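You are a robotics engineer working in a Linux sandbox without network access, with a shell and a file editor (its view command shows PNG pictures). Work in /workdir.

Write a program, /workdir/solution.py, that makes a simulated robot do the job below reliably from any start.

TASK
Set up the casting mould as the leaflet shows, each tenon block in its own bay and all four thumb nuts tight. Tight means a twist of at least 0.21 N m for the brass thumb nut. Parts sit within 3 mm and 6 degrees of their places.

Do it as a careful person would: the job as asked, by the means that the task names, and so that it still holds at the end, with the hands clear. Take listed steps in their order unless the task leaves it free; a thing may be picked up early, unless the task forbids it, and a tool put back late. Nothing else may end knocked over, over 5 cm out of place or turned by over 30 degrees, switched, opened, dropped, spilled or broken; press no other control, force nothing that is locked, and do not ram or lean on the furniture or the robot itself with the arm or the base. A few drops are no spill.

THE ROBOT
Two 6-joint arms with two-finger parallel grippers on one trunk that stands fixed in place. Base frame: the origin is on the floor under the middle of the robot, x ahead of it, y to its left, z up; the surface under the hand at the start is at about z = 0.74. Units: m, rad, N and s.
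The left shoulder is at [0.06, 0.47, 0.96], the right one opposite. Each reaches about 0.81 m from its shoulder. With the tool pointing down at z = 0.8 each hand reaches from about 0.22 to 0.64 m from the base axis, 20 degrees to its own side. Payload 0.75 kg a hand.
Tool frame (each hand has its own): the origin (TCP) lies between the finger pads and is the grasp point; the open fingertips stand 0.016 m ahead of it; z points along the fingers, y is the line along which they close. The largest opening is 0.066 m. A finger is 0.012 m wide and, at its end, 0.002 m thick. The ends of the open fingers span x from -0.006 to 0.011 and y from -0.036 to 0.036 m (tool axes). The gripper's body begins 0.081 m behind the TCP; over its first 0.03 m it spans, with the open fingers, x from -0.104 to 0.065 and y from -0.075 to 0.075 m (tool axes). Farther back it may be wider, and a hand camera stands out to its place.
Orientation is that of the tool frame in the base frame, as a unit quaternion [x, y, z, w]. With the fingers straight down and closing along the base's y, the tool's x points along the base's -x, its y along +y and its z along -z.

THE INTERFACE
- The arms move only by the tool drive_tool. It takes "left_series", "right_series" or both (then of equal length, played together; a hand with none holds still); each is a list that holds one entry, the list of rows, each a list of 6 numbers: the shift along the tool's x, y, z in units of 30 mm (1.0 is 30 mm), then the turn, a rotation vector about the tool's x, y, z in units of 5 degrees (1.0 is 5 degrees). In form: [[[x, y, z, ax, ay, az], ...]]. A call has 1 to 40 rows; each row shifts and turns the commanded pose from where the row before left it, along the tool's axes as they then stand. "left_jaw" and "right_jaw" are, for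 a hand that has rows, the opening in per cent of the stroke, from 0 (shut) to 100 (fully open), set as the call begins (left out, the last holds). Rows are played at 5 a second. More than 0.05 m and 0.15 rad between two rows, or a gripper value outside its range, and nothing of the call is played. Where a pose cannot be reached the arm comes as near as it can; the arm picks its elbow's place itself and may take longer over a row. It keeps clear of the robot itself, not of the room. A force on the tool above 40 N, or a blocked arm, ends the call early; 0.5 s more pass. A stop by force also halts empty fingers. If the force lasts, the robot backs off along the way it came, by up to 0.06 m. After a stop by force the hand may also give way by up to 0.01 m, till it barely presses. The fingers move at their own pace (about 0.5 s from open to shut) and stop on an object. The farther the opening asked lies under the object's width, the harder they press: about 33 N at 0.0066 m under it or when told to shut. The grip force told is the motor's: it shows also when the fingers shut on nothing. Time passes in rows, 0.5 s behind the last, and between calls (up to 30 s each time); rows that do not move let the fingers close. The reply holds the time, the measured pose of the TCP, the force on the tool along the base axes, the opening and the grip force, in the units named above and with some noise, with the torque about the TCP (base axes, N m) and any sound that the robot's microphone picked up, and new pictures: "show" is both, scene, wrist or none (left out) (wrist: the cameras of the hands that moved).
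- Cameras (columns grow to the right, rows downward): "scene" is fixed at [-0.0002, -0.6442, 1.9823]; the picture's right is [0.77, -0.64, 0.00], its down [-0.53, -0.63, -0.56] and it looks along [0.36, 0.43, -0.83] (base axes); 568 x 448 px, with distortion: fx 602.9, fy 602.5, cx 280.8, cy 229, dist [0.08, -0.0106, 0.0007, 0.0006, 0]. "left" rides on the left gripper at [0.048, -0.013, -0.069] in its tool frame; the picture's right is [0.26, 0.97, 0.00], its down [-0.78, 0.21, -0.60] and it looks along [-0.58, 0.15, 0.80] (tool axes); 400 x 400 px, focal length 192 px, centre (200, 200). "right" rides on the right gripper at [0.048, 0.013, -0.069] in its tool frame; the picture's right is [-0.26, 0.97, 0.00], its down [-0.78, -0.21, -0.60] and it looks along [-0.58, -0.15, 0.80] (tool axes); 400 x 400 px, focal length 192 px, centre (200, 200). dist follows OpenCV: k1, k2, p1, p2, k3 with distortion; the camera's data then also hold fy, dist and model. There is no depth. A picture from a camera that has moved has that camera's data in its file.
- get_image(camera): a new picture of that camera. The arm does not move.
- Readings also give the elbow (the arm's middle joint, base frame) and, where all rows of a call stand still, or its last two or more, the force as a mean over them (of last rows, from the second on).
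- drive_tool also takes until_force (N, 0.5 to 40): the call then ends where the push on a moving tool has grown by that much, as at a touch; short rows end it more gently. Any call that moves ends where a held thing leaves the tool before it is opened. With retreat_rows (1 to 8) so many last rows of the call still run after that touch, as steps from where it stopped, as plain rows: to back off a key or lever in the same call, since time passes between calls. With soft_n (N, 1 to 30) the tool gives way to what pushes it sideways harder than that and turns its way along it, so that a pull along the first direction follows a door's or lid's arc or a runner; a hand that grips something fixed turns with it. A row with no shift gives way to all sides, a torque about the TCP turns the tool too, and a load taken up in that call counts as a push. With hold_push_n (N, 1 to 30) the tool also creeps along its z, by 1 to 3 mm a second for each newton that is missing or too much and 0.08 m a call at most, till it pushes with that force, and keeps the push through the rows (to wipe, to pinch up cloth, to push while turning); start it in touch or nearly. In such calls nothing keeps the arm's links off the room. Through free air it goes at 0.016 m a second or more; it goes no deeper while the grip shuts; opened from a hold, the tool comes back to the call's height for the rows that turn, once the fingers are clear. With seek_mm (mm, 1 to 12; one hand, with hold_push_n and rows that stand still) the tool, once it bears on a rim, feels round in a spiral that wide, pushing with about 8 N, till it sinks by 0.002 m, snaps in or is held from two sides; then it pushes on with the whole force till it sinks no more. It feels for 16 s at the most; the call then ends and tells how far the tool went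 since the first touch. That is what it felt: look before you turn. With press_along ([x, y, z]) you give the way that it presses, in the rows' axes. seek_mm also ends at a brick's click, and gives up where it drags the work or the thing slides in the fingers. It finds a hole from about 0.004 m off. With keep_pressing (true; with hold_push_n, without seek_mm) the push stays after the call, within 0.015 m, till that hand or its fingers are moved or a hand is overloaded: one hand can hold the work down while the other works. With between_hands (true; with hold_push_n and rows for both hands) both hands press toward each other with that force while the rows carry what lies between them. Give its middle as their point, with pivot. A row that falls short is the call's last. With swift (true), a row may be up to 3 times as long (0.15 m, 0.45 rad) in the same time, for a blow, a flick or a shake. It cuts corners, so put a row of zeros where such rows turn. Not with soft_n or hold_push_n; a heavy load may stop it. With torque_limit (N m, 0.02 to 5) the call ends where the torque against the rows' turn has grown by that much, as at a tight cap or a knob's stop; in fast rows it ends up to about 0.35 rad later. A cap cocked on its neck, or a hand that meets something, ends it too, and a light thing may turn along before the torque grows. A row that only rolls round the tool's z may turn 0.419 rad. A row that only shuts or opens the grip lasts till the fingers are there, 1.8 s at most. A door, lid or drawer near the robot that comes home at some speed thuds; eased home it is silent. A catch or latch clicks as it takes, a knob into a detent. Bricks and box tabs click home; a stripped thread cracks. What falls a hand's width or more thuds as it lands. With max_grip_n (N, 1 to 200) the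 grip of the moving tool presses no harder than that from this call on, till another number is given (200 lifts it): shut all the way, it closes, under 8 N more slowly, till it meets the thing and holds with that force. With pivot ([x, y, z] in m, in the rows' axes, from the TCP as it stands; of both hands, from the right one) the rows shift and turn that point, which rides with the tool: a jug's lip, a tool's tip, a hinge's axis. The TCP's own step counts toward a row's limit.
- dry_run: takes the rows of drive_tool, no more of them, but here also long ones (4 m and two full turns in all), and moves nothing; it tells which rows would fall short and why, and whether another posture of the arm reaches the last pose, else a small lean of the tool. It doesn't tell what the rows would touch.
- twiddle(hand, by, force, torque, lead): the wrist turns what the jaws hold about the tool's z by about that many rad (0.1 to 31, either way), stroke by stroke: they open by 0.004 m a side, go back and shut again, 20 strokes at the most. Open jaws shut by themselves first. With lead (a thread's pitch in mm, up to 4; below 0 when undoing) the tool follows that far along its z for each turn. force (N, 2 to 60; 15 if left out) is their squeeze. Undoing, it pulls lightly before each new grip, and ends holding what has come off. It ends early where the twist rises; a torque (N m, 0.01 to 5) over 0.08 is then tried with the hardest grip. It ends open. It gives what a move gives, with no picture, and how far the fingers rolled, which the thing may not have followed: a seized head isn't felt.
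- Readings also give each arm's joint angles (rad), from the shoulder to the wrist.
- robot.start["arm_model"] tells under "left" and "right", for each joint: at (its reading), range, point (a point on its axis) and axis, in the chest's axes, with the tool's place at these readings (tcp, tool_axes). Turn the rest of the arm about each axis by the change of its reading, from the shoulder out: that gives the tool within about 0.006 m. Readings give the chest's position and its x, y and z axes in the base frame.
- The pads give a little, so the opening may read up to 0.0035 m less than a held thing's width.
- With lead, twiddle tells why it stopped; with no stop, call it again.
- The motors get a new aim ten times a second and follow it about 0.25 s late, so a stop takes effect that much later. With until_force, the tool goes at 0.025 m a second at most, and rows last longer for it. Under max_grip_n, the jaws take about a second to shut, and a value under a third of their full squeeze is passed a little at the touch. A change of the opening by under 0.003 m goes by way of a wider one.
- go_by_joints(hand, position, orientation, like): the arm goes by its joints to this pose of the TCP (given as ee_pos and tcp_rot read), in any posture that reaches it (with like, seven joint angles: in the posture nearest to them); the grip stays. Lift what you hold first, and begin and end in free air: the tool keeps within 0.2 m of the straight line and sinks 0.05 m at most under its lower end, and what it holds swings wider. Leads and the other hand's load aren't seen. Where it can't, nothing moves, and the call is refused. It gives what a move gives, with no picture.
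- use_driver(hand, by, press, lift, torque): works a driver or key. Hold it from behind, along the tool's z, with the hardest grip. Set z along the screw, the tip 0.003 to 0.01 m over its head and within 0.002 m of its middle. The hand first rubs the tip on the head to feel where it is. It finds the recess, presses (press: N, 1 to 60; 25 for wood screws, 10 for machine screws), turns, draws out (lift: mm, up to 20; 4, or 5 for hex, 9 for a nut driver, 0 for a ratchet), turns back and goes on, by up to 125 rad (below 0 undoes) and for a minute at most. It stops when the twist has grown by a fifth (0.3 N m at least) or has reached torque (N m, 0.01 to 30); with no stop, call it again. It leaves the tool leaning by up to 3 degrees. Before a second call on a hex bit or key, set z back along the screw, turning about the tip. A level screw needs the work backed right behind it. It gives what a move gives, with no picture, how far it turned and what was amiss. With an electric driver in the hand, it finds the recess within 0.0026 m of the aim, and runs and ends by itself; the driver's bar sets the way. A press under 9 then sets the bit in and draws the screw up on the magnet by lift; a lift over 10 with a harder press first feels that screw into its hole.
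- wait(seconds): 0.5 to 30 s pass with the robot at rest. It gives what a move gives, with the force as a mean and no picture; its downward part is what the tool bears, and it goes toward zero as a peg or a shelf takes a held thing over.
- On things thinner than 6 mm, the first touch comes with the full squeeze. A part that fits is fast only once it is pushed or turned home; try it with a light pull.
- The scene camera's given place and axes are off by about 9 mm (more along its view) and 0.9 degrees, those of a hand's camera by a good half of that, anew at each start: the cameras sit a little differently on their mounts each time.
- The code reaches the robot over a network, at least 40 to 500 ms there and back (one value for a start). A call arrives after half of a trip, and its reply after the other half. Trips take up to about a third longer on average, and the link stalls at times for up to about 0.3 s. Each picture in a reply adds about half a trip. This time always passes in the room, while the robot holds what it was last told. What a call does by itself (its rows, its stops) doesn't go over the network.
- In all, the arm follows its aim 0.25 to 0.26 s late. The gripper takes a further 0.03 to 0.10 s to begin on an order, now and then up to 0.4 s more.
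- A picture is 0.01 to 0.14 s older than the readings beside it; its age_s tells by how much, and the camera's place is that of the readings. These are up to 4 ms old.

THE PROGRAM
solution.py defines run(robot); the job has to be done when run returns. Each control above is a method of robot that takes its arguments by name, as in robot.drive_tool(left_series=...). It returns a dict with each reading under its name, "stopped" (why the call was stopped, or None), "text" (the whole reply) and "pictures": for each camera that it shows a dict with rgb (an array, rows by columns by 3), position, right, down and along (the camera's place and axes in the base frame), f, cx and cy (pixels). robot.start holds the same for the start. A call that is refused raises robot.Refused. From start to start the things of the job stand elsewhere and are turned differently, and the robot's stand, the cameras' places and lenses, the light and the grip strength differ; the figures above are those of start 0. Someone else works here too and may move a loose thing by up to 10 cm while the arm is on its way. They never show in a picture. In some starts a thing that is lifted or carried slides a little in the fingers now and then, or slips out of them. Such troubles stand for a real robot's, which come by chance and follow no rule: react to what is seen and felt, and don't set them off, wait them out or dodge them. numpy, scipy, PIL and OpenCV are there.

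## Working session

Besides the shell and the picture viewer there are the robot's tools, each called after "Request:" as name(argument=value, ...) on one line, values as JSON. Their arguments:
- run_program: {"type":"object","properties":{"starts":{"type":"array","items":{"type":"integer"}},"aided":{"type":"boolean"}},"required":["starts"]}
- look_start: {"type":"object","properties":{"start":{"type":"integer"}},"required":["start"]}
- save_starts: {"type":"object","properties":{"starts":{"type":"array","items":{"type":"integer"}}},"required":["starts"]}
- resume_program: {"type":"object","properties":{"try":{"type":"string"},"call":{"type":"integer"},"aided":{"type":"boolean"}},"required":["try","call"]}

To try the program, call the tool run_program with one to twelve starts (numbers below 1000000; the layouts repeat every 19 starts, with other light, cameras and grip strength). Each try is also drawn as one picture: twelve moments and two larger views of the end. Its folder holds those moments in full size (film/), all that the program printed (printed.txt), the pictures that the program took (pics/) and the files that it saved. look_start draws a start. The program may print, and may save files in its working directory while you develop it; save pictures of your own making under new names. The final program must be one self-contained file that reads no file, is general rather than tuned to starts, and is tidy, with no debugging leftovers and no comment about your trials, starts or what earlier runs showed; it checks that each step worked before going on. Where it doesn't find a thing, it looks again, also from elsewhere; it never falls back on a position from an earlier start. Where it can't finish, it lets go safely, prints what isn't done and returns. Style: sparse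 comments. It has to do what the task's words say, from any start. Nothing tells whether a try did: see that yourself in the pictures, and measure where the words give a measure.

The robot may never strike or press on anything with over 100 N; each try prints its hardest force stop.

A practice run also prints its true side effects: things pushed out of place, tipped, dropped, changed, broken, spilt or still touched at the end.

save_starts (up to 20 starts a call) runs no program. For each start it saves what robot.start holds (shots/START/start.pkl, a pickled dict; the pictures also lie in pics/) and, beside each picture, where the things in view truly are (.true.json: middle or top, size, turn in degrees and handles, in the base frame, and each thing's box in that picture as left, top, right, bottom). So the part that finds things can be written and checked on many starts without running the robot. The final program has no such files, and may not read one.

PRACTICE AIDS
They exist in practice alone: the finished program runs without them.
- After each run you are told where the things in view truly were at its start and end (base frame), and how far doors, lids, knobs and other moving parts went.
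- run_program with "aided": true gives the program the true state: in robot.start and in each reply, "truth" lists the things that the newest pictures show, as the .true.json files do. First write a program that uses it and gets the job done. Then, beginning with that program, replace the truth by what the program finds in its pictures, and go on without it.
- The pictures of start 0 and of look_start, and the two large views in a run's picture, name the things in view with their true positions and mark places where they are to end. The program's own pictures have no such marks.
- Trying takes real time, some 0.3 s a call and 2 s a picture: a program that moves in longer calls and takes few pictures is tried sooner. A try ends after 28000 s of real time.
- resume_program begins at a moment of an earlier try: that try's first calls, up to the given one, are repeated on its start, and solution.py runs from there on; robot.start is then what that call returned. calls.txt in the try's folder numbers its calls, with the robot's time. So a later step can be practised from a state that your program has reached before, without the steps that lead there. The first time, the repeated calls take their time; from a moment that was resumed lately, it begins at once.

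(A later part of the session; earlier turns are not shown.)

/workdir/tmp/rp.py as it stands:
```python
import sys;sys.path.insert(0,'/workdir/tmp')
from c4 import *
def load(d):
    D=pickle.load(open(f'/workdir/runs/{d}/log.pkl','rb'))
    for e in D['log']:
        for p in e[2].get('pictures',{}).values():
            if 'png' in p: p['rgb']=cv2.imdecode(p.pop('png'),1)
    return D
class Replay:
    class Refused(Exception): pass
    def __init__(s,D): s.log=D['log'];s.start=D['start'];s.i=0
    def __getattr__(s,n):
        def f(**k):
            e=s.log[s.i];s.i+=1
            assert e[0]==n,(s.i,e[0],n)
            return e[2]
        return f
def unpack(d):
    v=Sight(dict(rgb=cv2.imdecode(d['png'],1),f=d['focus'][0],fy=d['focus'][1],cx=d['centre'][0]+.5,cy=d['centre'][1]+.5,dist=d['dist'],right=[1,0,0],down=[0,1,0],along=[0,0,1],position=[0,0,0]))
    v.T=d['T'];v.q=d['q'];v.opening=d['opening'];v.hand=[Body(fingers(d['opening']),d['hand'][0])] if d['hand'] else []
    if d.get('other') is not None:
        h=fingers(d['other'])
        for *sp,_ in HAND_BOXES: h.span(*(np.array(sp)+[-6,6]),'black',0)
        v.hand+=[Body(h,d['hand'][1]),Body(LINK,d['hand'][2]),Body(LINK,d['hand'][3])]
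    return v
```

```bash
cd /workdir && cat src/g_plan.py
```

```text
# ---------------------------------------------------------------- planning

# The wall on the left and the plate that carries the arms, in the base frame.
ROOM = Body(Shape().span((0, 1000), (640, 800), (700, 1400), 'none').span((-200, 196), (-700, 700), (700, 846), 'none'))
HANDS = {}
FOREARM_POINTS = np.array(list(itertools.product((-35, 35), (-35, 35), range(0, 301, 50)))) * MM


def hand_at(T, opening):
    key = int(round(opening))
    if key not in HANDS:
        HANDS[key] = hand_points(key)
    return apply(T, HANDS[key])


def leaning(heading, tilt, roll=0.0):
    return rot_z(heading) @ rot_y(-tilt) @ DOWN @ rot_z(roll)


def room_at(arm, q, opening, scene, most=0.03):
    """Clearance of the hand and its load in a posture."""
    T = arm.tool(q)
    points = np.vstack([hand_at(T, opening), apply(arm.links(q)[1], FOREARM_POINTS)])
    if arm.held:
        points = np.vstack([points, apply(T @ arm.grip, np.vstack([arm.held.kind.rim, arm.held.kind.skin]))])
    return clearance(points, scene + [ROOM], most)


def route(arm, start, end, opening, scene, margin=0.025):
    """Postures that lead from one to another clear of everything, or None."""
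    ends = [room_at(arm, q, opening, scene) for q in (start, end)]
    places = [arm.tool(q)[:3, 3] for q in (start, end)]

    def is_clear(a, b):
        for q in ramp(a, b, 0.018):
            away = [norm(arm.tool(q)[:3, 3] - place) for place in places]
            wanted = min(margin, *(room - 3 * MM + 0.15 * d for room, d in zip(ends, away)))
            if room_at(arm, q, opening, scene, wanted + MM) < wanted:
                return False
        return True

    def drawn_in(q, share):
        return np.r_[q[0], q[1:3] + share * (PARKED[1:3] + [0.2, 0.3] - q[1:3]), q[3:]]

    def raised(q, angle):
        return q - [0, angle, 0, 0, 0, 0]

    middle = (start + end) / 2
    ways = [[]] + [[raised(middle, a)] for a in (0.08, 0.2, 0.35)]
    ways += [[raised(start, a), raised(end, a)] for a in (0.1, 0.2, 0.35)]
    for share, a in itertools.product((0.25, 0.5, 1.0), (0.0, 0.15, 0.4)):
        ways += [[drawn_in(raised(q, a), share) for q in vias] for vias in ([middle], [start, end])]
        ways += [[raised(start, a), drawn_in(start, share), drawn_in(end, share), raised(end, a)]] * (a > 0)
    for vias in ways:
        stations = [start] + vias + [end]
        if all(is_clear(a, b) for a, b in zip(stations, stations[1:])):
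            return stations[1:]
    return None


def in_sight(arm, q, sights, scene):
    """The share of some points that the hand's camera would see from a posture."""
    camera = arm.camera(q)[0]
    local = apply(inv(camera), sights)
    framed = (np.abs(local[:, 0]) < 0.8 * local[:, 2]) & (np.abs(local[:, 1] + 0.4 * local[:, 2]) < 0.48 * local[:, 2])
    return np.mean(framed & (cast(scene, camera[:3, 3], sights - camera[:3, 3])[0] > 1 - 0.012 / local[:, 2]))


def viewpoint(arm, sights, distances, scene, swing=0.0, tilt=10 * DEG, rolls=(0.0,), across=np.zeros(3)):
    """A posture from which the hand's camera sees some points, looking across a direction if it can, or None."""
    target, camera = np.mean(sights, 0), nudged(arm.mount, arm.errors[12:])
    toward = target - arm.base[:3, 3]
    swings, tilts, rolls, distances = np.array(list(itertools.product(
        np.arange(-90, 91, 15) * DEG, np.arange(-30, 61, 10) * DEG, rolls, distances))).T
    R = np.array([leaning(np.arctan2(toward[1], toward[0]) + a, b, c) for a, b, c in zip(swings, tilts, rolls)])
    spots = apply(camera, distances[:, None] * unit(np.array([0, -0.3, 1])))
    poses = poses_of(target - np.einsum('nij,nj->ni', R, spots), R)
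    q = arm.solve(poses)
    cost = strain(q) + 2 * (swings - swing) ** 2 + 2 * (tilts - tilt) ** 2 + 0.3 * rolls ** 2 + 12 * (distances - distances.min())
    cost += 5 * (unit(target - (poses @ camera)[:, :3, 3]) @ across) ** 2
    best = (np.inf, None)
    for k in np.argsort(cost)[:250]:
        if cost[k] >= best[0]:
            break
        if room_at(arm, q[k], 66, scene) > 0.028:
            seen = in_sight(arm, q[k], sights, scene)
            if seen and cost[k] + 5 * (1 - seen) < best[0]:
                best = (cost[k] + 5 * (1 - seen), q[k])
    return best[1]


BULK = hand_points(10)[ConvexHull(hand_points(10)).vertices]
SKEWS = list(itertools.product((0, -7, 7), repeat=2))
STUD_TOPS = np.array([(x, y, STUD_TOP - down) for x, y in STUDS for down in (2, 12, 22)]) * MM
HOVER = 0.045


class Grasps:
    """The ways to hold a kind of part: the tool's poses in the part's frame, the widths in mm, and costs."""

    def __init__(self, kind):
        rows = []
        for axis, along, across in self.pinches(kind):
            long, short = (k for k in range(3) if k != axis)
            closing, step = np.eye(3)[axis], 5 if kind.is_round else 10
            for sign, angle in itertools.product((1,) if kind.is_round else (1, -1), np.arange(0, 360, step) * DEG):
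                ahead = rot(closing * angle) @ np.eye(3)[short]
                R = np.column_stack([np.cross(sign * closing, ahead), sign * closing, ahead])
                for u, w in itertools.product(along, across):
                    point = (u * np.eye(3)[long] + w * np.eye(3)[short]) * MM
                    if kind is NUT or w * ahead[short] <= 0 and (kind not in BLOCKS or u * ahead[long] <= 0):
                        shallow = abs(w) * MM / kind.half[short]
                        cost = 0.35 * (u / (12 if kind in BLOCKS else 30)) ** 2 + 0.5 * shallow ** 2
                        rows.append((pose(point - R @ PINCH, R), 2 * kind.half[axis] / MM, cost))
        self.tools, self.widths, self.costs = (np.array(column) for column in zip(*rows))

    @staticmethod
    def pinches(kind):
        """For each axis that the fingers may close along: where they may pinch, along and across the part (mm)."""
        def both(*values):
            return sorted({sign * value for value in values for sign in (1, -1)})

        if kind in BLOCKS:
            return [(0, both(0, 7), both(0, 7)), (1, both(0, 10), both(0, 7)), (2, both(0, 10), both(0, 7))]
        return {END_WALL: [(1, both(0, 8, 39, 47, 54), both(8, 15))],
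                BAY_WALL: [(1, both(0, 12, 24, 36, 46, 55, 63), both(7, 14))],
                BAR: [(1, both(0, 15, 30, 45, 60), both(0, 1.5, 3))],
                WASHER: [(1, [0], both(0, 1.5, 3))],
                NUT: [(1, [0], [2, 4])]}[kind]


GRASPS = {kind: Grasps(kind) for kind in KINDS}


def spun(kind, T):
    return [T @ pose(R=rot_z(a * DEG)) for a in range(0, 360, 10 if kind.is_round else 360)]


def hand_room(T, opening, scene, most):
    """Clearance of the hand, where the bulk behind the fingers needs four times as much as they do."""
    points = hand_at(np.eye(4), opening)
    near = points[:, 2] > -0.035
    points = apply(T, points)
    room = clearance(points[near], scene, most)
    if room > -3 * MM:
        stud_tops = clearance(apply(PLATE.T, STUD_TOPS), [Body(HAND_BULK, T)], 4 * abs(most) + 4 * MM) - 3 * MM
        bulk = clearance(points[~near], scene, min(stud_tops, 4 * abs(most)))
        room = min(room, bulk, bulk / 4)
    return room


class Site:
    """Poses that a part may have, and what it costs each arm to be there with each grasp."""

    def __init__(self, arms, kind, poses, surcharges, scene, gaps, rise, margin, tools=None, skews=SKEWS[:1], sag=0.0):
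        self.kind, self.scene, self.gaps, self.margin, self.sag, self.known = kind, scene + [ROOM], gaps, margin, sag, {}
        self.widths = GRASPS[kind].widths
        self.tools = GRASPS[kind].tools if tools is None else tools
        twists = np.array([pose(PINCH) @ pose(R=rot(np.array([a, 0, b]) * DEG)) @ pose(-PINCH) for a, b in skews])
        self.poses, self.twists = np.repeat(poses, len(skews), 0), np.tile(twists, (len(poses), 1, 1))
        surcharges = np.add.outer(surcharges * np.ones(len(poses)), 0.15 * norm(skews, axis=1)).ravel()
        self.cost = np.full((len(arms), len(self.poses), len(self.tools)), np.inf, np.float32)
        for k, (where, twist) in enumerate(zip(self.poses, self.twists)):
            T = where @ self.tools @ twist
            bottom = where[2, 3] - kind.depth(where[:3, :3])
            lean = np.arccos(-T[:, 2, 2].clip(-1, 1))
            fine = (lean < 66 * DEG) & ((T[:, 2, :3] @ TIPS.T).min(1) + T[:, 2, 3] > bottom - (tools is not None))
            fine &= (T[:, 2, :3] @ BULK.T).min(1) + T[:, 2, 3] > TABLE_Z
            low, high = T[fine], T[fine] + pose(rise * UP) - np.eye(4)
            for a, arm in enumerate(arms):
                self.cost[a, k, fine] = (np.maximum(strain(arm.solve(low)), strain(arm.solve(high)))
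                                         + 0.6 * lean[fine] ** 2 + surcharges[k])

    def tool(self, k, n):
        return self.poses[k] @ self.tools[n] @ self.twists[k]

    def allows(self, k, n, width=None):
        """The widest opening that leaves the hand room, or 0; then that grasp is struck off."""
        if (k, n) not in self.known:
            T, width, margin = shifted(self.tool(k, n), -self.sag * UP), width or self.widths[n], self.margin
            scene = self.scene + [Body(self.kind.shape, self.poses[k])]
            openings = [min(width + 2 * g, 66) for g in self.gaps] * int(hand_room(T, width, self.scene, margin) >= margin)
            self.known[k, n] = next((o for o in openings if hand_room(T, o, scene, margin) >= margin), 0)
            if not self.known[k, n]:
                self.cost[:, k, n] = np.inf
        return self.known[k, n]

    def best(self, a, n, width=None):
        """The cheapest pose that an arm can serve with a grasp, or None."""
        while np.isfinite(self.cost[a, :, n].min()):
            k = self.cost[a, :, n].argmin()
            if self.allows(k, n, width):
                return k
        return None


def seat_site(arms, seat, scene, margin, tools=None):
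    """The poses in which a part may be let go: in its seat, or far enough in to slide the rest of the way."""
    kind, poses, surcharges = seat.kind, [], []
    ways = {BAY_WALL: [(29, 0), (31, 4), (31, -4), (34, 6), (34, -6), (36, 8), (36, -8)],
            BAR: [(0, 0), (3, 0), (8, 0)], WASHER: [(0, 0), (2, 0), (6, 0)]}
    for drop, tilt in ways.get(kind, [(0, 0), (1.5, 0)]):
        middle = pose(((seat.entry + drop * MM) / 2 - kind.half[2]) * UP)
        T = seat.T @ middle @ pose(R=rot_x(tilt * DEG)) @ inv(middle) @ pose(drop * MM * UP)
        alike = [same for turn in kind.turns for same in spun(kind, T @ turn)]
        poses, surcharges = poses + alike, surcharges + [abs(drop - 29 * (kind is BAY_WALL)) / 12 + abs(tilt) / 8] * len(alike)
    sag = 2.5 * MM * (margin > MM and not kind.is_round)
    return Site(arms, kind, poses, np.array(surcharges), scene, (6, 4, 2.5), 0.03, margin, tools, sag=sag)


def staging_site(arms, kind, scene, margin, tools=None):
    """Free, level places where a part can be put down to be taken anew."""
    rests = [turn[:3, :3] for turn in kind.turns]
    if kind in BLOCKS:
        rests = [rot_x(a * DEG) for a in range(0, 360, 90)]
    elif kind is NUT:
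        rests += [rot_y(np.pi / 2), rot_y(-np.pi / 2)]
    options = [(R, 2.0 * (kind.is_round and abs(R[2, 2]) < 0.5), kind.depth(R)) for R in rests]
    if tools is not None:
        options += [(R, 6.0, kind.depth(R)) for R in (leaning(0, tilt * DEG) @ tools[0, :3, :3].T for tilt in (0, 25))]
        options = [(R, cost, max(depth, margin + MM - (apply(tools[0], TIPS) @ R[2]).min())) for R, cost, depth in options]
    spots = [(x, y) for y in (-40, 40, -120, 120, -200, 200, -290, 290) for x in (-185, -225)]
    spots += [(x, y) for y in (-290, 250) for x in (-50, 40)]
    poses, surcharges, used = [], [], []
    for spot in np.array(spots) * MM:
        level = level_under(np.r_[spot, 0.2], FURNITURE)
        if len(used) > 6 or any(norm(spot - other) < 0.06 for other in used):
            continue
        for yaw, (R, cost, depth) in itertools.product(range(0, 360, 30), options):
            T = pose((*spot, level + depth), rot_z(yaw * DEG) @ R)
            outline = apply(T, kind.rim)
            outline[:, 2] = level + 0.008
            if outline[:, 0].min() > -0.29 and clearance(outline, [body for body in scene if body is not TABLE], 0.02) > (
                    0.018 if level < -MM else 0.007) and clearance(outline, [b for b in scene if isinstance(b, Part)]) > 0.02:
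                poses, surcharges = poses + [T], surcharges + [cost]
        used += [spot] * any(np.allclose(T[:2, 3], spot) for T in poses)
    return Site(arms, kind, np.reshape(poses, (-1, 4, 4)), np.array(surcharges), scene, (8, 5), HOVER, margin, tools)


class Plan:
    """The first leg of a part's way to its seat: who takes it how, and where it is put down if not in its seat."""

    def __init__(self, cost, arm, tool, width, opening, direct=False, stop=None):
        self.cost, self.arm, self.tool, self.width, self.opening = cost, arm, tool, width, opening
        self.direct, self.stop = direct, stop


def direct_plan(arms, source, target, costs):
    total = source.cost.min(1) + 1.5 * target.cost.min(1) + costs
    while np.isfinite(total.min()):
        a, n = np.unravel_index(total.argmin(), total.shape)
        k = source.best(a, n) if target.best(a, n) is not None else None
        cost = source.cost[a, :, n].min() + 1.5 * target.cost[a, :, n].min() + costs[n]
        if k is not None and cost <= total[a, n]:
            return Plan(cost, arms[a], source.tool(k, n), source.widths[n], source.allows(k, n), True)
        total[a, n] = cost if k is not None else np.inf
    return None


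def staged_plan(arms, source, staging, target, costs, stops):
    """The cheapest way to the seat with so many stops on the table."""
    for site in (source, target):
        if all([site.best(a, n) is None for a, n in np.argwhere(np.isfinite(site.cost.min(1)))]):
            return None
    while len(staging.poses):
        holding, resting = [1.5 * target.cost.min(1) + costs], []
        for _ in range(stops):
            resting.append((staging.cost + holding[-1][:, None]).min((0, 2)) + 2.0)
            holding.append((staging.cost + resting[-1][:, None]).min(1) + 0.5 * costs)
        total = source.cost.min(1) + holding.pop()
        if not np.isfinite(total.min()):
            break
        first = a, n = np.unravel_index(total.argmin(), total.shape)
        visits = []
        while resting:
            k = (staging.cost[a, :, n] + resting.pop()).argmin()
            visits.append((k, n))
            a, n = np.unravel_index((staging.cost[:, k] + holding.pop()).argmin(), total.shape)
            visits.append((k, n))
        if all([staging.allows(*visit) for visit in visits]):
            (a, n), k = first, source.best(*first)
            return Plan(total.min(), arms[a], source.tool(k, n), source.widths[n], source.allows(k, n),
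                        stop=staging.poses[visits[0][0]])
    return None


def awkward_plan(arms, part, scene):
    """A shallow or askew hold on a part that no regular grasp reaches, to carry it to a better place."""
    kind, plans = part.kind, []
    arm = min(arms, key=lambda arm: norm(arm.base[:3, 3] - part.T[:3, 3]))
    outward = part.T[:3, 3] - arm.base[:3, 3]
    pad = np.array([(x, 0, z) for x in np.linspace(-2, 7, 5) for z in (15.5, 13, 10, 7)]) * MM

    def hold(x, axis):
        R = rot_z(x[0]) @ rot_x(x[1]) @ leaning(0, x[2], np.pi * (x[6] > 0))
        closing = R[:, 1] @ part.T[:3, :3]
        normal = unit(closing * [1, 1, 0]) if kind.is_round else np.eye(3)[axis]
        T = pose(apply(part.T, x[3:6] - normal * (x[3:6] @ normal)) - R @ PINCH, R)
        skew, width = np.arccos(min(abs(closing @ normal), 1)), 2 * kind.half[axis] / MM
        return T, skew, width, min(width + 9 + 40 * skew, 66)

    def merit(x, axis):
        T, skew, _, opening = hold(x, axis)
        q, inside = arm.solve(T), kind.half - np.abs(apply(inv(part.T) @ T, pad))
        if kind.is_round:
            inside[:, 0] = 7.5 * MM - norm(kind.half[:2] - inside[:, :2], axis=1)
        bite = inside[:, [0, 2] if kind.is_round else np.arange(3) != axis].min(1).max() / MM
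        beyond = np.maximum(q - UPPER, LOWER - q) + 0.015
        flaws = 200 * beyond.clip(0).sum() + 2 * max(3.5 - bite, 0) + 30 * max(skew - 0.45, 0)
        value = 0.3 * min(bite, 6) - 3 * skew - 20 * norm(x[3:6]) - 0.5 * x[2] ** 2 - flaws
        if flaws > 8:
            return value - 8
        return value + min(hand_room(T, opening, scene + [ROOM, part], 2 * MM), hand_room(T, opening - 8, scene, 2 * MM)) / MM

    for axis in [1] if kind.is_round else [k for k in range(3) if kind.half[k] < 0.025 and abs(part.T[2, k]) < 0.7]:
        for _ in range(2):
            x, value = climb(lambda swarm: np.array([merit(x, axis) for x in swarm]),
                             (np.arctan2(outward[1], outward[0]), 0, 0.55, *(0.6 * kind.half * part.T[2, :3]), -0.7),
                             np.array([0.7, 0.2, 0.25, *(0.45 * kind.half), 1]), 300, 8)
            T, _, width, opening = hold(x, axis)
            if value > -2 and np.isfinite(strain(arm.solve(T))):
                plans.append(Plan(20 - value, arm, T, width, opening))
    return min(plans, key=lambda plan: plan.cost, default=None)


def plan_for(arms, part, seat, scene, quick=False):
    """How to begin bringing a part to its seat, or None. A dear direct way is weighed against ways with stops."""
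    kind, costs = part.kind, GRASPS[part.kind].costs
    for margin in (1.4 * MM, 0.6 * MM):
        source = Site(arms, kind, spun(kind, part.T), 0, scene, (9, 6, 4), HOVER, margin, skews=SKEWS)
        target = seat_site(arms, seat, scene, margin)
        plans = [direct_plan(arms, source, target, costs)]
        if quick:
            return plans[0]
        if plans[0] is None or plans[0].cost > 4:
            staging = staging_site(arms, kind, scene, margin)
            for stops in (1, 2, 3):
                if stops == 1 or not any(plans):
                    plans.append(staged_plan(arms, source, staging, target, costs, stops))
        if any(plans):
            return min(filter(None, plans), key=lambda plan: plan.cost)
    return awkward_plan(arms, part, scene)


def meeting(giver, taker, seat, scene):
    """The pose in which a held part is to pass to the other hand, and that hand's grasp in the part's frame."""
    kind, grasps, middle = seat.kind, GRASPS[seat.kind], (giver.base[:3, 3] + taker.base[:3, 3]) / 2
    poses = np.array([pose(middle + (x, 0, z), rot_z(yaw * DEG) @ rot_y(pitch * DEG) @ rot_x(roll * DEG))
                      for x, z, yaw, pitch, roll in itertools.product(
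                          (0.24, 0.29), (-0.12, -0.06), (-30, 0, 30, 150, 180, 210), (0, -25, 25), range(45, 360, 90))])
    q = giver.solve(poses @ inv(giver.grip))
    costs = strain(q) + 10 * poses[:, 2, 3] + 3 * poses[:, 2, 0] ** 2
    roomy = [k for k in np.argsort(costs)[:60] if np.isfinite(costs[k]) and room_at(giver, q[k], 66, scene) > 0.02][:24]
    site = Site([taker], kind, poses[roomy], costs[roomy], scene, (11,), 0, 3 * MM)
    target, hand = seat_site([taker], seat, scene, 1.4 * MM), [Body(hand_shape(66), inv(giver.grip))]
    while roomy:
        total = site.cost[0] + 3 * grasps.costs + target.cost[0].min(0).clip(max=4)
        k, n = np.unravel_index(total.argmin(), total.shape)
        if not np.isfinite(total[k, n]):
            break
        onward = target.cost[0, :, n].min()
        if min(clearance(hand_at(grasps.tools[n], grasps.widths[n] + extra), hand) for extra in (0, 22)) < 7 * MM:
            site.cost[0, :, n] = np.inf
        elif site.allows(k, n):
            target.best(0, n)
            if target.cost[0, :, n].min() == onward:
                return site.poses[k], grasps.tools[n], onward < 4
    raise Trouble(f'the {kind.name} cannot be passed to the other hand')


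class Stroke:
    """The longest clockwise sweep that an arm can make round a nut, leaning its hand where the nut is far off."""

    STEP = 7.5 * DEG

    def __init__(self, arms, seat, scene):
        self.seat, options, lower = seat, [], seat.place[2, 3] - (NUT_DOWN - 2) * MM
        for arm, lean in itertools.product(arms, np.arange(0, 69, 4) * DEG):
            outward = seat.T[:3, 3] - arm.base[:3, 3]
            attitudes = np.array([leaning(np.arctan2(outward[1], outward[0]) - k * self.STEP, lean) for k in range(-12, 13)])
            tools = self.tools(attitudes)
            q = arm.solve(tools)
            fine = [reached and hand_room(shifted(T, -lower * UP), 44, scene, 3 * MM) > 2 * MM
                    for reached, T in zip((strain(q) < 1.6) & (q[:, 2] > 0.7), tools)]
            for arc in (list(steps) for clear, steps in itertools.groupby(range(25), fine.__getitem__) if clear):
                options.append((len(arc) - 3 * lean - 2 * strain(q[arc]).mean(), arm, attitudes[arc], 12 - arc[0]))
        if not any(len(option[2]) > 4 for option in options):
            raise Trouble('no hand has room to turn the nut')
        _, self.arm, self.long, outward = max(options, key=lambda option: option[0])
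        last = min(max(outward, 5), len(self.long) - 1)
        self.short = self.long[max(last - 5, 0):last + 1]

    def tools(self, attitudes):
        return poses_of(self.seat.T[:3, 3] + 4 * MM * UP - attitudes @ PINCH, attitudes)
```

```bash
cd /workdir && sed -n 278,368p src/h_job.py; cat tmp/sn.py; cat tmp/d6.py; cat tmp/full.py; grep -n "def lying_flat" -A22 src/e_world.py
```

```text
        grip = inv(taker.tool()) @ giver.tool() @ giver.grip
        taker.set_jaw(0, 3)
        if not width - 4.5 < taker.opening < width + 4:
            taker.set_jaw(width + 22)
            taker.glide(tool @ pose(-0.06 * UP), 8 * MM)
            raise Trouble(f'the other hand did not close on the {part.kind.name}')
        giver.held, taker.held, taker.width = None, part, width
        taker.hold = taker.grip = squared_up(part.kind, grip)
        giver.set_jaw(66, 3)
        giver.glide(giver.tool(giver.wanted) @ pose(-0.07 * UP), 8 * MM)
        self.look(taker, giver)
        return direct

    def let_go(self, arm, opening, rise=HOVER):
        """Open the fingers and lift them clear. Gives the part, which is in the world again."""
        part = arm.held
        part.T, part.views, part.racked = arm.tool() @ arm.grip, [], False
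        arm.relax()
        arm.set_jaw(opening)
        arm.held = None
        self.world.parts.append(part)
        arm.glide(shifted(arm.tool(arm.wanted), rise * UP), 7 * MM)
        return part

    def put_down(self, arm, stop):
        """Set the held part on a free spot, as near as may be to the pose `stop`."""
        kind = arm.held.kind
        site = staging_site([arm], kind, self.world.scene(), 0.6 * MM, inv(arm.grip)[None])
        if stop is not None:
            site.cost[0, :, 0] += [norm(gap(stop, T) * np.repeat([60, 8], 3)) for T in site.poses]
        k = site.best(0, 0, arm.width) if len(site.poses) else None
        if k is None:
            raise Trouble(f'no place to put the {kind.name} down')
        self.travel(arm, arm.solve(shifted(site.tool(k, 0), 0.025 * UP)))
        self.look(arm)
        tool = site.poses[k] @ inv(arm.grip)
        arm.land(shifted(tool, 6 * MM * UP), TIPS, 2 * MM, 2)
        arm.press(0.009)
        part = self.let_go(arm, site.allows(k, 0))
        part.T = kind.upright(lying_flat(kind, part.T, Ground(self.world.scene(part), part.T[:3, 3])))

    # ------------------------------------------------ fitting

    def sunk(self, arm, seat):
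        """How far the corners of the held part's underside are past the mouth of its seat."""
        kind = seat.kind
        corners = apply(kind.upright(arm.tool() @ arm.grip), kind.half * CORNERS[::2] * [*[0.4 if kind.is_round else 1] * 2, 1])
        return seat.T[2, 3] - kind.half[2] + seat.entry - corners[:, 2]

    def follow_slots(self, seat, views):
        """The end walls have play in their grooves: aim a bay wall at its slots as they stand."""
        ends = []
        for end in self.steps[1]:
            end.part.T = end.T.copy()
            locate_body(end.part, views, self.world.scene(), spread((0.5, 0.6, 0.1), (1.0, 0.1, 0.3)))
            slot = min(SLOTS, key=lambda x: abs(apply(end.T, [x * MM, 0, 0])[0] - seat.T[0, 3]))
            ends.append(apply(end.part.T, np.array([slot, 1.6, 23]) * MM))
        along = ends[1] - ends[0]
        seat.place = inv(PLATE.T) @ pose((*np.mean(ends, 0)[:2], seat.T[2, 3]), rot_z(np.arctan2(along[1], along[0])))

    def release_pose(self, arm, seat):
        """Where the held part is to be let go, the pose in which it meets its seat's mouth, and the jaw's opening."""
        now = arm.tool() @ arm.grip
        for margin in (0.4 * MM, -1.2 * MM):
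            site = seat_site([arm], seat, self.world.scene(), margin, inv(arm.grip)[None])
            if norm(now[:2, 3] - seat.T[:2, 3]) < 0.02:
                site.cost[0, :, 0] += [3 * norm(gap(now, T)[3:]) for T in site.poses]
            k = site.best(0, 0, arm.width)
            if k is not None:
                goal = site.poses[k]
                rise = seat.T[2, 3] + seat.entry - goal[2, 3]
                return goal, shifted(goal, rise * seat.kind.upright(goal)[:3, 2]), site.allows(k, 0)
        raise Trouble(f'the {seat.kind.name} cannot be put in as it is held')

    def peck(self, arm, seat, mouth, attempt):
        """Bring the held part to its seat's mouth and work it in under a light push."""
        kind, to_tool = seat.kind, inv(arm.grip)
        way = arm.give(mouth @ to_tool, mouth[:3, 3] - kind.half[2] * UP)
        for turn in range(attempt, attempt + 4):
            moves = corner_first(kind, mouth, way, turn) if kind in DIPS else stirring(mouth, way, turn)
            q = arm.solve(moves[0] @ to_tool)
            easy = strain(q) < strain(arm.solve(mouth @ to_tool)) + 0.5
            if easy and clearance(hand_at(moves[0] @ to_tool, arm.width), self.world.scene(), MM) > 0:
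                break
        else:
            moves = stirring(mouth, way, attempt)
        arm.land(moves[0] @ to_tool, apply(arm.grip, kind.half * [(-1, 0, -1), (1, 0, -1)]), 1.3 * MM, 3, way=way)
        sway = self.sway[arm] * PLATE.T[:3, 1] * (kind is BAY_WALL)
        with contextlib.suppress(Halted):
            arm.follow([arm.solve(shifted(T, -min(k / 6, 1) * sway) @ to_tool) for k, T in enumerate(moves)][1:])

import sys;sys.path.insert(0,'/workdir/tmp')
from rp import *
def restore_job(run,call=None):
    S=pickle.load(open(f'/workdir/runs/{run}/snaps.pkl','rb'));S=pickle.loads(S[call or max(S)])
    class R: start={**S['start'],'pictures':S['cams']}
    job=Job(R);PLATE.T[:]=S.get('plate',np.eye(4));LEAFLET.T,ROOM.T=S['leaflet'],S['room']
    def up(d):
        p=Part(KINDS[d['kind']],d['T']);p.__dict__.update({k:v for k,v in d.items() if k!='kind'});return p
    job.world.parts=P=[up(d) for d in S['parts']]
    for s,(d,k) in zip(job.seats,S['seats']):
        if k is not None: s.place=d['place'];s.part=P[k];P[k].seat=s
    for a,d in zip(job.arms,S['arms']): a.__dict__.update(d);a.held=d['held'] and up(d['held'])
    return job
from sn import *
np.set_printoptions(suppress=True,linewidth=200,precision=2)
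for run,c in (('027_start27',46),('027_start21',63)):
    job=restore_job(run,c);seat=job.seats[0];plan,part=job.choose(seat);arm=plan.arm
    arm.q=arm.wanted=arm.solve(shifted(plan.tool,HOVER*UP));job.world.parts.remove(part);arm.held=part;arm.width=arm.opening=plan.width;arm.grip=inv(plan.tool)@part.T
    goal,mouth,_=job.release_pose(arm,seat);end=arm.solve(shifted(mouth,0.022*UP)@inv(arm.grip))
    print(arm.q,end);sc=job.world.scene()
    print([room_at(arm,q,44,sc)*1e3 for q in (arm.q,end)])
    print([(round(room_at(arm,q,44,sc)*1e3),(arm.tool(q)[:3,3]*1e3).round().tolist()) for q in ramp(arm.q,end,0.04)])
    print(route(arm,arm.q,end,44,sc+job.other(arm).bodies()),route(arm,arm.q,end,44,sc),route(arm,arm.q,PARKED,44,sc),route(arm,PARKED,end,44,sc))
G['cap']=3500
def body(job):
    if not RESUME: job.survey()
    job.assemble(10)
    snap(job,'end')
    job.withdraw(); job.report()
def run(robot): session(robot,body)
118:def lying_flat(kind, T, ground):
119-    """The nearest pose in which a part rests on level ground."""
120-    up = T[2, :3]
121-    if kind.is_round:
122-        ups = [np.r_[unit(up[:2] + 1e-9) * norm(R[2, :2]), (R @ turn[:3, :3])[2, 2]] for R in kind.rests for turn in kind.turns]
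123-    else:
124-        ups = np.vstack([np.eye(3), -np.eye(3)])
125-    axis = T[:3, :3] @ max(ups, key=lambda candidate: candidate @ up)
126-    R = rot(unit(np.cross(axis, UP)) * np.arccos(min(axis[2], 1))) @ T[:3, :3]
127-    level = np.percentile(ground(apply(pose(T[:3, 3], R), kind.rim * 0.9)), 95)
128-    return pose((*T[:2, 3], level + kind.depth(R)), R)
129-
130-
131-def find_tray(picture):
132-    """The working frame in the base frame, from a picture that shows the tray and the plate."""
133-    view, cell = Sight(picture), 6 * MM
134-    x, y = np.meshgrid(np.arange(0.0, 1.1, cell), np.arange(-0.8, 0.8, cell), indexing='ij')
135-    pixels = view.project(np.dstack([x, y, np.full_like(x, TRAY_HEIGHT + 8 * MM)]))
136-    log = np.log(view.colours(pixels) + 12)
137-    yellowish = (log[..., 1] - log[..., 2]).clip(-0.1, 0.5)
138-    light = log[..., 1] - np.median(log[..., 1])
139-    wood = (yellowish * (light + 0.3).clip(0, 0.8) * view.inside(pixels)).astype(np.float32)
140-    gx, gy = np.meshgrid(np.arange(-40, 41) * cell, np.arange(-80, 81) * cell, indexing='ij')
```

```bash
cd /workdir && cat src/f_arm.py
```

```text
# ---------------------------------------------------------------- the arms

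UPPER_ARM, FOREARM, TOOL_LENGTH = np.array([0.06, 0, 0.3]), 0.3, 0.1997
FLANGE = np.array([[0, 0, 1.0], [0, 1, 0], [-1, 0, 0]])
LOWER = np.array([-2.0, -1.6, 0.4, -2.9, 0.22, -2.9])
UPPER = np.array([2.0, 1.21, 2.73, 2.9, 2.1, 2.9])
DOWN = np.diag([-1.0, 1, -1])
PARKED = np.array([0, -0.5, 2.0, 0, 1.55, 0])
PINCH = np.array([2.5, 0, 12]) * MM
TIPS = np.array([(x, 0, 16) for x in (-2.3, 7.3)]) * MM
SOFTNESS = np.array([0, 1.0, 1.1, 0, 6.0, 0])


class Trouble(Exception):
    """A step went wrong in a way that another attempt may put right."""


class Halted(Trouble):
    """The arm stopped on force."""


def chain(q):
    """Points on the joint axes, the axes and the tool's pose, all in the shoulder's frame."""
    waist = rot_z(q[0])
    elbow = waist @ rot_y(q[1]) @ UPPER_ARM
    forearm = waist @ rot_y(q[1] + q[2] - np.pi / 2)
    wrist = elbow + FOREARM * forearm[:, 0]
    hand = forearm @ rot_x(q[3]) @ rot_y(q[4])
    R = hand @ rot_x(q[5]) @ FLANGE
    points = np.array([0 * elbow, 0 * elbow, elbow, wrist, wrist, wrist])
    axes = np.array([UP, waist[:, 1], waist[:, 1], forearm[:, 0], hand[:, 1], hand[:, 0]])
    return points, axes, pose(wrist + TOOL_LENGTH * R[:, 2], R)


def forward(q):
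    return chain(q)[2]


def joints_for(T):
    """Joint angles for tool poses in the shoulder's frame. Beyond reach the elbow is straight."""
    wrist = T[..., :3, 3] - TOOL_LENGTH * T[..., :3, 2]
    x, y, z = np.moveaxis(wrist, -1, 0)
    a, b, d, bend = norm(UPPER_ARM), FOREARM, norm(wrist, axis=-1), np.arctan2(UPPER_ARM[0], UPPER_ARM[2])
    waist = np.arctan2(y, x)
    shoulder = np.arctan2(np.hypot(x, y), z) - np.arccos(np.clip((a * a + d * d - b * b) / (2 * a * d), -1, 1)) - bend
    elbow = np.pi - np.arccos(np.clip((a * a + b * b - d * d) / (2 * a * b), -1, 1)) + bend
    c, s, cp, sp = np.cos(waist), np.sin(waist), np.sin(shoulder + elbow), -np.cos(shoulder + elbow)
    forearm = np.stack([np.stack(row, -1) for row in ((c * cp, s * cp, -sp), (-s, c, 0 * c), (c * sp, s * sp, cp))], -2)
    W = forearm @ T[..., :3, :3] @ FLANGE.T
    return np.stack([waist, shoulder, elbow, np.arctan2(W[..., 1, 0], -W[..., 2, 0]), np.arccos(W[..., 0, 0].clip(-1, 1)),
                     np.arctan2(W[..., 0, 1], W[..., 0, 2])], -1)


def strain(q):
    """A cost that grows as joints near their limits, and is infinite beyond them."""
    room = np.minimum(q - LOWER, UPPER - q)
    cost = ((1 - room / [0.3, 0.12, 0.6, 0.8, 0.5, 0.8]).clip(0) ** 2 * [1, 1, 2.4, 1, 1, 1]).sum(-1)
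    return np.where(room.min(-1) > 0, cost + 0.03 * (q[..., 3] ** 2 + q[..., 5] ** 2), np.inf)


def lag(q, way):
    """How far the soft joints come to rest from their aim, given the way each last moved."""
    reach = np.hypot(*chain(q)[0][3, :2])
    return np.array([0, 0.036 * reach, 0.009, 0, 0, 0]) - way * np.array([0.004, 0.027 * reach, 0.008, 0.004, 0.004, 0.004])


def ramp(start, end, step=0.045):
    """Joint angles, row by row, that ease from one posture to another."""
    samples = [forward(start + share * (end - start)) for share in np.linspace(0, 1, 7)]
    steps = np.array([gap(a, b) for a, b in zip(samples, samples[1:])])
    count = 6 * max(norm(steps[:, :3], axis=1).max() / step, norm(steps[:, 3:], axis=1).max() / (3 * step))
    count = int(np.ceil(count))
    shares = np.cumsum(np.r_[0.5, np.ones(count - 1), 0.5]) / count if count > 1 else [1.0]
    return [start + share * (end - start) for share in shares]


class Arm:
    """One arm. It learns from its camera how far its true pose lies from its readings."""

    PRIOR = np.r_[[1.7 * DEG] * 6, 20 * MM, 20 * MM, 5 * MM, [0.7 * DEG] * 3, [4 * MM] * 3, [0.4 * DEG] * 3]

    def __init__(self, robot, name):
        self.robot, self.name = robot, name
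        self.signs = np.array([-1, 1, 1, -1, 1, -1]) if name == 'left' else np.ones(6)
        start = robot.start
        self.shoulder = pose(self.told(start)[:3, 3] - forward(self.angles(start))[:3, 3])
        self.mount = inv(self.told(start)) @ View(start['pictures'][name]).T
        self.origin, self.drift = self.shoulder, np.eye(4)
        self.errors, self.cov, self.fixes = np.zeros(18), np.diag(self.PRIOR ** 2), []
        self.held = self.hold = self.grip = self.width = None
        self.read(start)
        self.lose_aim()

    def lose_aim(self):
        self.aim, self.wanted, self.way, self.adrift = self.q, self.q, np.zeros(6), True
        self.trim, self.landings = np.zeros(6), 0

    def told(self, reply):
        return pose(reply[f'{self.name}_ee_pos'], Rotation.from_quat(reply[f'{self.name}_tcp_rot']).as_matrix())

    def angles(self, reply):
        return np.array(reply[f'{self.name}_joint angles'])[[0, 1, 3, 4, 5, 6]] * self.signs

    def read(self, reply):
        self.q = self.refined(self.angles(reply), self.told(reply), 8e-4)
        self.opening = reply[f'{self.name}_grip_width'] / MM
        self.reply = reply

    def refined(self, q, told, doubt):
        """Joint angles that agree better with the told pose of the tool, which is read more finely."""
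        points, axes, T = chain(q)
        weight = 1 / np.repeat([1e-4, 7e-4], 3)
        J = np.hstack([np.cross(axes, T[:3, 3] - points), axes]).T * weight[:, None]
        return q + np.linalg.solve(J.T @ J + np.eye(6) / doubt ** 2, J.T @ (gap(self.shoulder @ T, told) * weight))

    @property
    def base(self):
        return nudged(self.origin, self.errors[6:12])

    def tool(self, q=None):
        return self.drift @ self.base @ forward((self.q if q is None else q) + self.errors[:6])

    def solve(self, T):
        return joints_for(inv(self.drift @ self.base) @ T) - self.errors[:6]

    def links(self, q):
        """Poses of the upper arm and the forearm, each with its z along it."""
        points, axes, _ = chain(q + self.errors[:6])
        ways = unit(points[2:4] - points[1:3])
        return [self.base @ pose(start, np.column_stack([np.cross(axes[1], way), axes[1], way]))
                for start, way in zip(points[1:3], ways)]

    def bodies(self, q=None):
        """The arm as it stands in the other arm's way and sight."""
        q = self.q if q is None else q
        return [Body(hand_shape(self.opening), self.tool(q))] + [Body(LINK, T) for T in self.links(q)]

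    def camera(self, q):
        """The camera's expected pose and how it depends on the errors."""
        base = self.base
        points, axes, T = chain(q + self.errors[:6])
        tool = base @ T
        camera = tool @ nudged(self.mount, self.errors[12:])
        axes, eye = axes @ base[:3, :3].T, camera[:3, 3]
        J = np.zeros((6, 18))
        J[:, :6] = np.hstack([np.cross(axes, eye - apply(base, points)), axes]).T
        J[:, 6:12] = np.eye(6)
        J[:3, 9:12] = np.cross(np.eye(3), eye - base[:3, 3]).T
        J[:3, 12:15] = J[3:, 15:] = tool[:3, :3]
        return camera, J

    def learn(self):
        for _ in range(3):
            info, pull = np.diag(self.PRIOR ** -2), -self.errors / self.PRIOR ** 2
            for q, seen, weight in self.fixes:
                camera, J = self.camera(q)
                miss = gap(camera, seen)
                doubt = np.linalg.inv(np.eye(6) + weight @ J @ self.cov @ J.T) @ weight
                weight = weight / (1 + (miss @ doubt @ miss / 25) ** 2)
                info, pull = info + J.T @ weight @ J, pull + J.T @ weight @ miss
            self.errors = self.errors + np.linalg.solve(info, pull)
            self.cov = np.linalg.inv(info)

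    def place_view(self, view, scene, play=1e-3):
        """Put a view of this hand where the readings and the landmarks say. Gives information and support."""
        view.T, J = self.camera(view.q)
        tool = self.base @ forward(view.q + self.errors[:6])
        view.hand = [Body(fingers(view.opening), tool)]
        if self.held:
            view.hand.append(Body(self.held.shape, tool @ self.grip))
        expected, plate = view.T, PLATE.T.copy()
        info, fit = locate_camera(view, scene, 2 * J @ self.cov @ J.T + spread(0.5, 0.1), play)
        if fit < 0.3:
            for body in view.hand:
                body.T = expected @ inv(view.T) @ body.T
            view.T, PLATE.T[:], info = expected, plate, 0 * info
        return info, fit

    def add_fix(self, view, info):
        if info.any():
            weight = np.linalg.inv(np.eye(6) + info @ spread(0.3, 0.05)) @ info
            others = [fix for fix in self.fixes[10:] if norm(fix[0] - view.q) > 0.1]
            self.fixes = self.fixes[:10] + others[-40:] + [(view.q, view.T.copy(), weight)]
            self.learn()

    def calibrate(self, views):
        """Find the errors from scratch, beginning with the view that fits best. Gives how many views agree."""
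        ranked = sorted(views, key=lambda view: -self.place_view(view, FURNITURE)[1])
        for first in range(3):
            self.errors, self.cov, self.fixes = np.zeros(18), np.diag(self.PRIOR ** 2), []
            for view in ranked[first:] + ranked[:first]:
                self.add_fix(view, self.place_view(view, FURNITURE)[0])
            if len(self.fixes) > 0.7 * len(views):
                break
        self.fixes = []
        found = [(view, self.place_view(view, FURNITURE)[0]) for view in views]
        self.cov = np.diag(self.PRIOR ** 2)
        for view, info in found:
            self.add_fix(view, info)
        return len(self.fixes)

    def rows(self, path):
        """Rows for drive_tool, each with the posture that it aims at."""
        rows, last = [], self.aim
        for q in path:
            step = gap(forward(last), forward(q))
            parts = int(max(norm(step[:3]) / 0.047, norm(step[3:]) / 0.14)) + 1
            for aim in np.linspace(last, q, parts + 1)[1:]:
                T, last = inv(forward(last)) @ forward(aim), aim
                rows.append((np.r_[T[:3, 3] / 0.03, rotvec(T[:3, :3]) / (5 * DEG)].tolist(), aim))
        return rows

    def drive(self, path, jaw=None, **options):
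        """Aim at the postures of a path one after another. `jaw` is the opening in mm."""
        rows = self.rows(path)
        if jaw is not None:
            options[f'{self.name}_jaw'] = float(np.clip(jaw / 0.66, 0, 100))
        for begin in range(0, len(rows), 40):
            series, aims = zip(*rows[begin:begin + 40])
            self.read(self.robot.drive_tool(**{f'{self.name}_series': [list(series)]}, **options))
            self.aim = aims[-1]
            if self.reply['stopped']:
                self.lose_aim()
                why = self.reply['stopped']
                raise (Halted if 'force' in why else Trouble)(f'the {self.name} arm stopped: {why}')

    def follow(self, path, jaw=None, **options):
        """Pass through postures, aiming beyond them by the joints' lag."""
        aims = []
        for q in path:
            self.way, self.wanted = (self.way + (q - self.wanted) / 0.002).clip(-1, 1), q
            aims.append(q - lag(q, self.way) + self.trim)
        self.drive(aims, jaw, **options)

    def glide(self, T, step, jaw=None):
        """Go straight to a pose, in rows of `step` at the most."""
        start = self.tool(self.wanted)
        way = gap(start, T)
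        count = int(max(norm(way[:3]), 0.1 * norm(way[3:])) / step) + 1
        self.follow([self.solve(nudged(start, way * (k + 1) / count)) for k in range(count)], jaw)

    def set_jaw(self, jaw, rows=2):
        self.drive([self.aim] * rows, jaw)

    def miss(self, T, points):
        """How far points of the tool frame lie from where a pose wants them; height counts for less."""
        return norm((apply(self.tool(), points) - apply(T, points)) * [1, 1, 0.4], axis=1).max()

    def give(self, T, point):
        """The way in which the aim must pass a blocked point for the soft arm to press it straight down."""
        points, axes, _ = chain(self.solve(T))
        levers = np.cross(axes, apply(inv(self.base), point) - points) @ self.base[:3, :3].T
        way = levers.T @ (SOFTNESS * levers[:, 2])
        return -way / way[2]

    def descend(self, T, way=-UP, jaw=None):
        """Come down to a pose from a little above it, every joint always from the same side."""
        target = self.solve(T)
        lead = self.solve(shifted(T, -0.01 * way)) - target
        extra = np.where(np.abs(lead) < 0.007, np.where(lead < -0.002, -0.007, 0.007) - lead, 0)
        path = [target + share * lead + early * extra
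                for share, early in ((1, 1), (1, 1), (0.7, 0.3), (0.4, 0), (0.17, 0), (0, 0))]
        self.follow(path, jaw)

    def correct(self, T):
        """Trim the aim toward a pose; the landings scatter, so each one counts for less than the last."""
        self.landings += 1
        self.trim = (self.trim + max(1 / self.landings, 0.35) * (self.solve(T) - self.q)).clip(-0.04, 0.04)

    def land(self, T, points, tolerance, tries=6, jaw=None, way=-UP):
        """Descend to a pose in free air again and again, until it is met."""
        for k in range(tries):
            self.descend(T, way, jaw=jaw)
            miss = self.miss(T, points)
            if miss < tolerance:
                return
            if miss > max(17 - 5 * k, 7) * MM:
                raise Trouble(f'something is in the way of the {self.name} hand')
            self.correct(T)

    def press(self, depth, step=2.5 * MM):
        """Aim lower by `depth`; where something is in the way, the soft arm bears on it lightly."""
        self.glide(shifted(self.tool(self.wanted), -depth * UP), step)

    def relax(self, jaw=None):
        """Take the aim back to the height that the hand has, so that it stops bearing down."""
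        T = self.tool(self.wanted)
        self.wanted = self.solve(shifted(T, max(self.tool()[2, 3] - T[2, 3], 0) * UP))
        self.follow([self.wanted], jaw)

    def twist(self):
        """The torque that is read about the vertical through the point between the fingertips."""
        lever = self.told(self.reply)[:3, :3] @ PINCH
        return self.reply[f'{self.name}_torque'][2] - np.cross(lever, self.reply[f'{self.name}_wrist_force'])[2]

    def anchor(self, q):
        """Go to a posture by an absolute order, so that the commanded pose is known again."""
        T, like = self.shoulder @ forward(q), np.insert(q * self.signs, 2, 0)
        self.read(self.robot.go_by_joints(hand=self.name, position=T[:3, 3].tolist(), like=like.tolist(),
                                          orientation=Rotation.from_matrix(T[:3, :3]).as_quat().tolist()))
        self.lose_aim()
        if not self.reply['stopped']:
            self.aim, self.adrift = q, False

    def picture(self):
        view = Sight(self.robot.get_image(camera=self.name)['pictures'][self.name])
        view.q = self.q = self.refined(self.q, view.T @ inv(self.mount), 3e-3)
        view.opening = self.opening
        return view
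```

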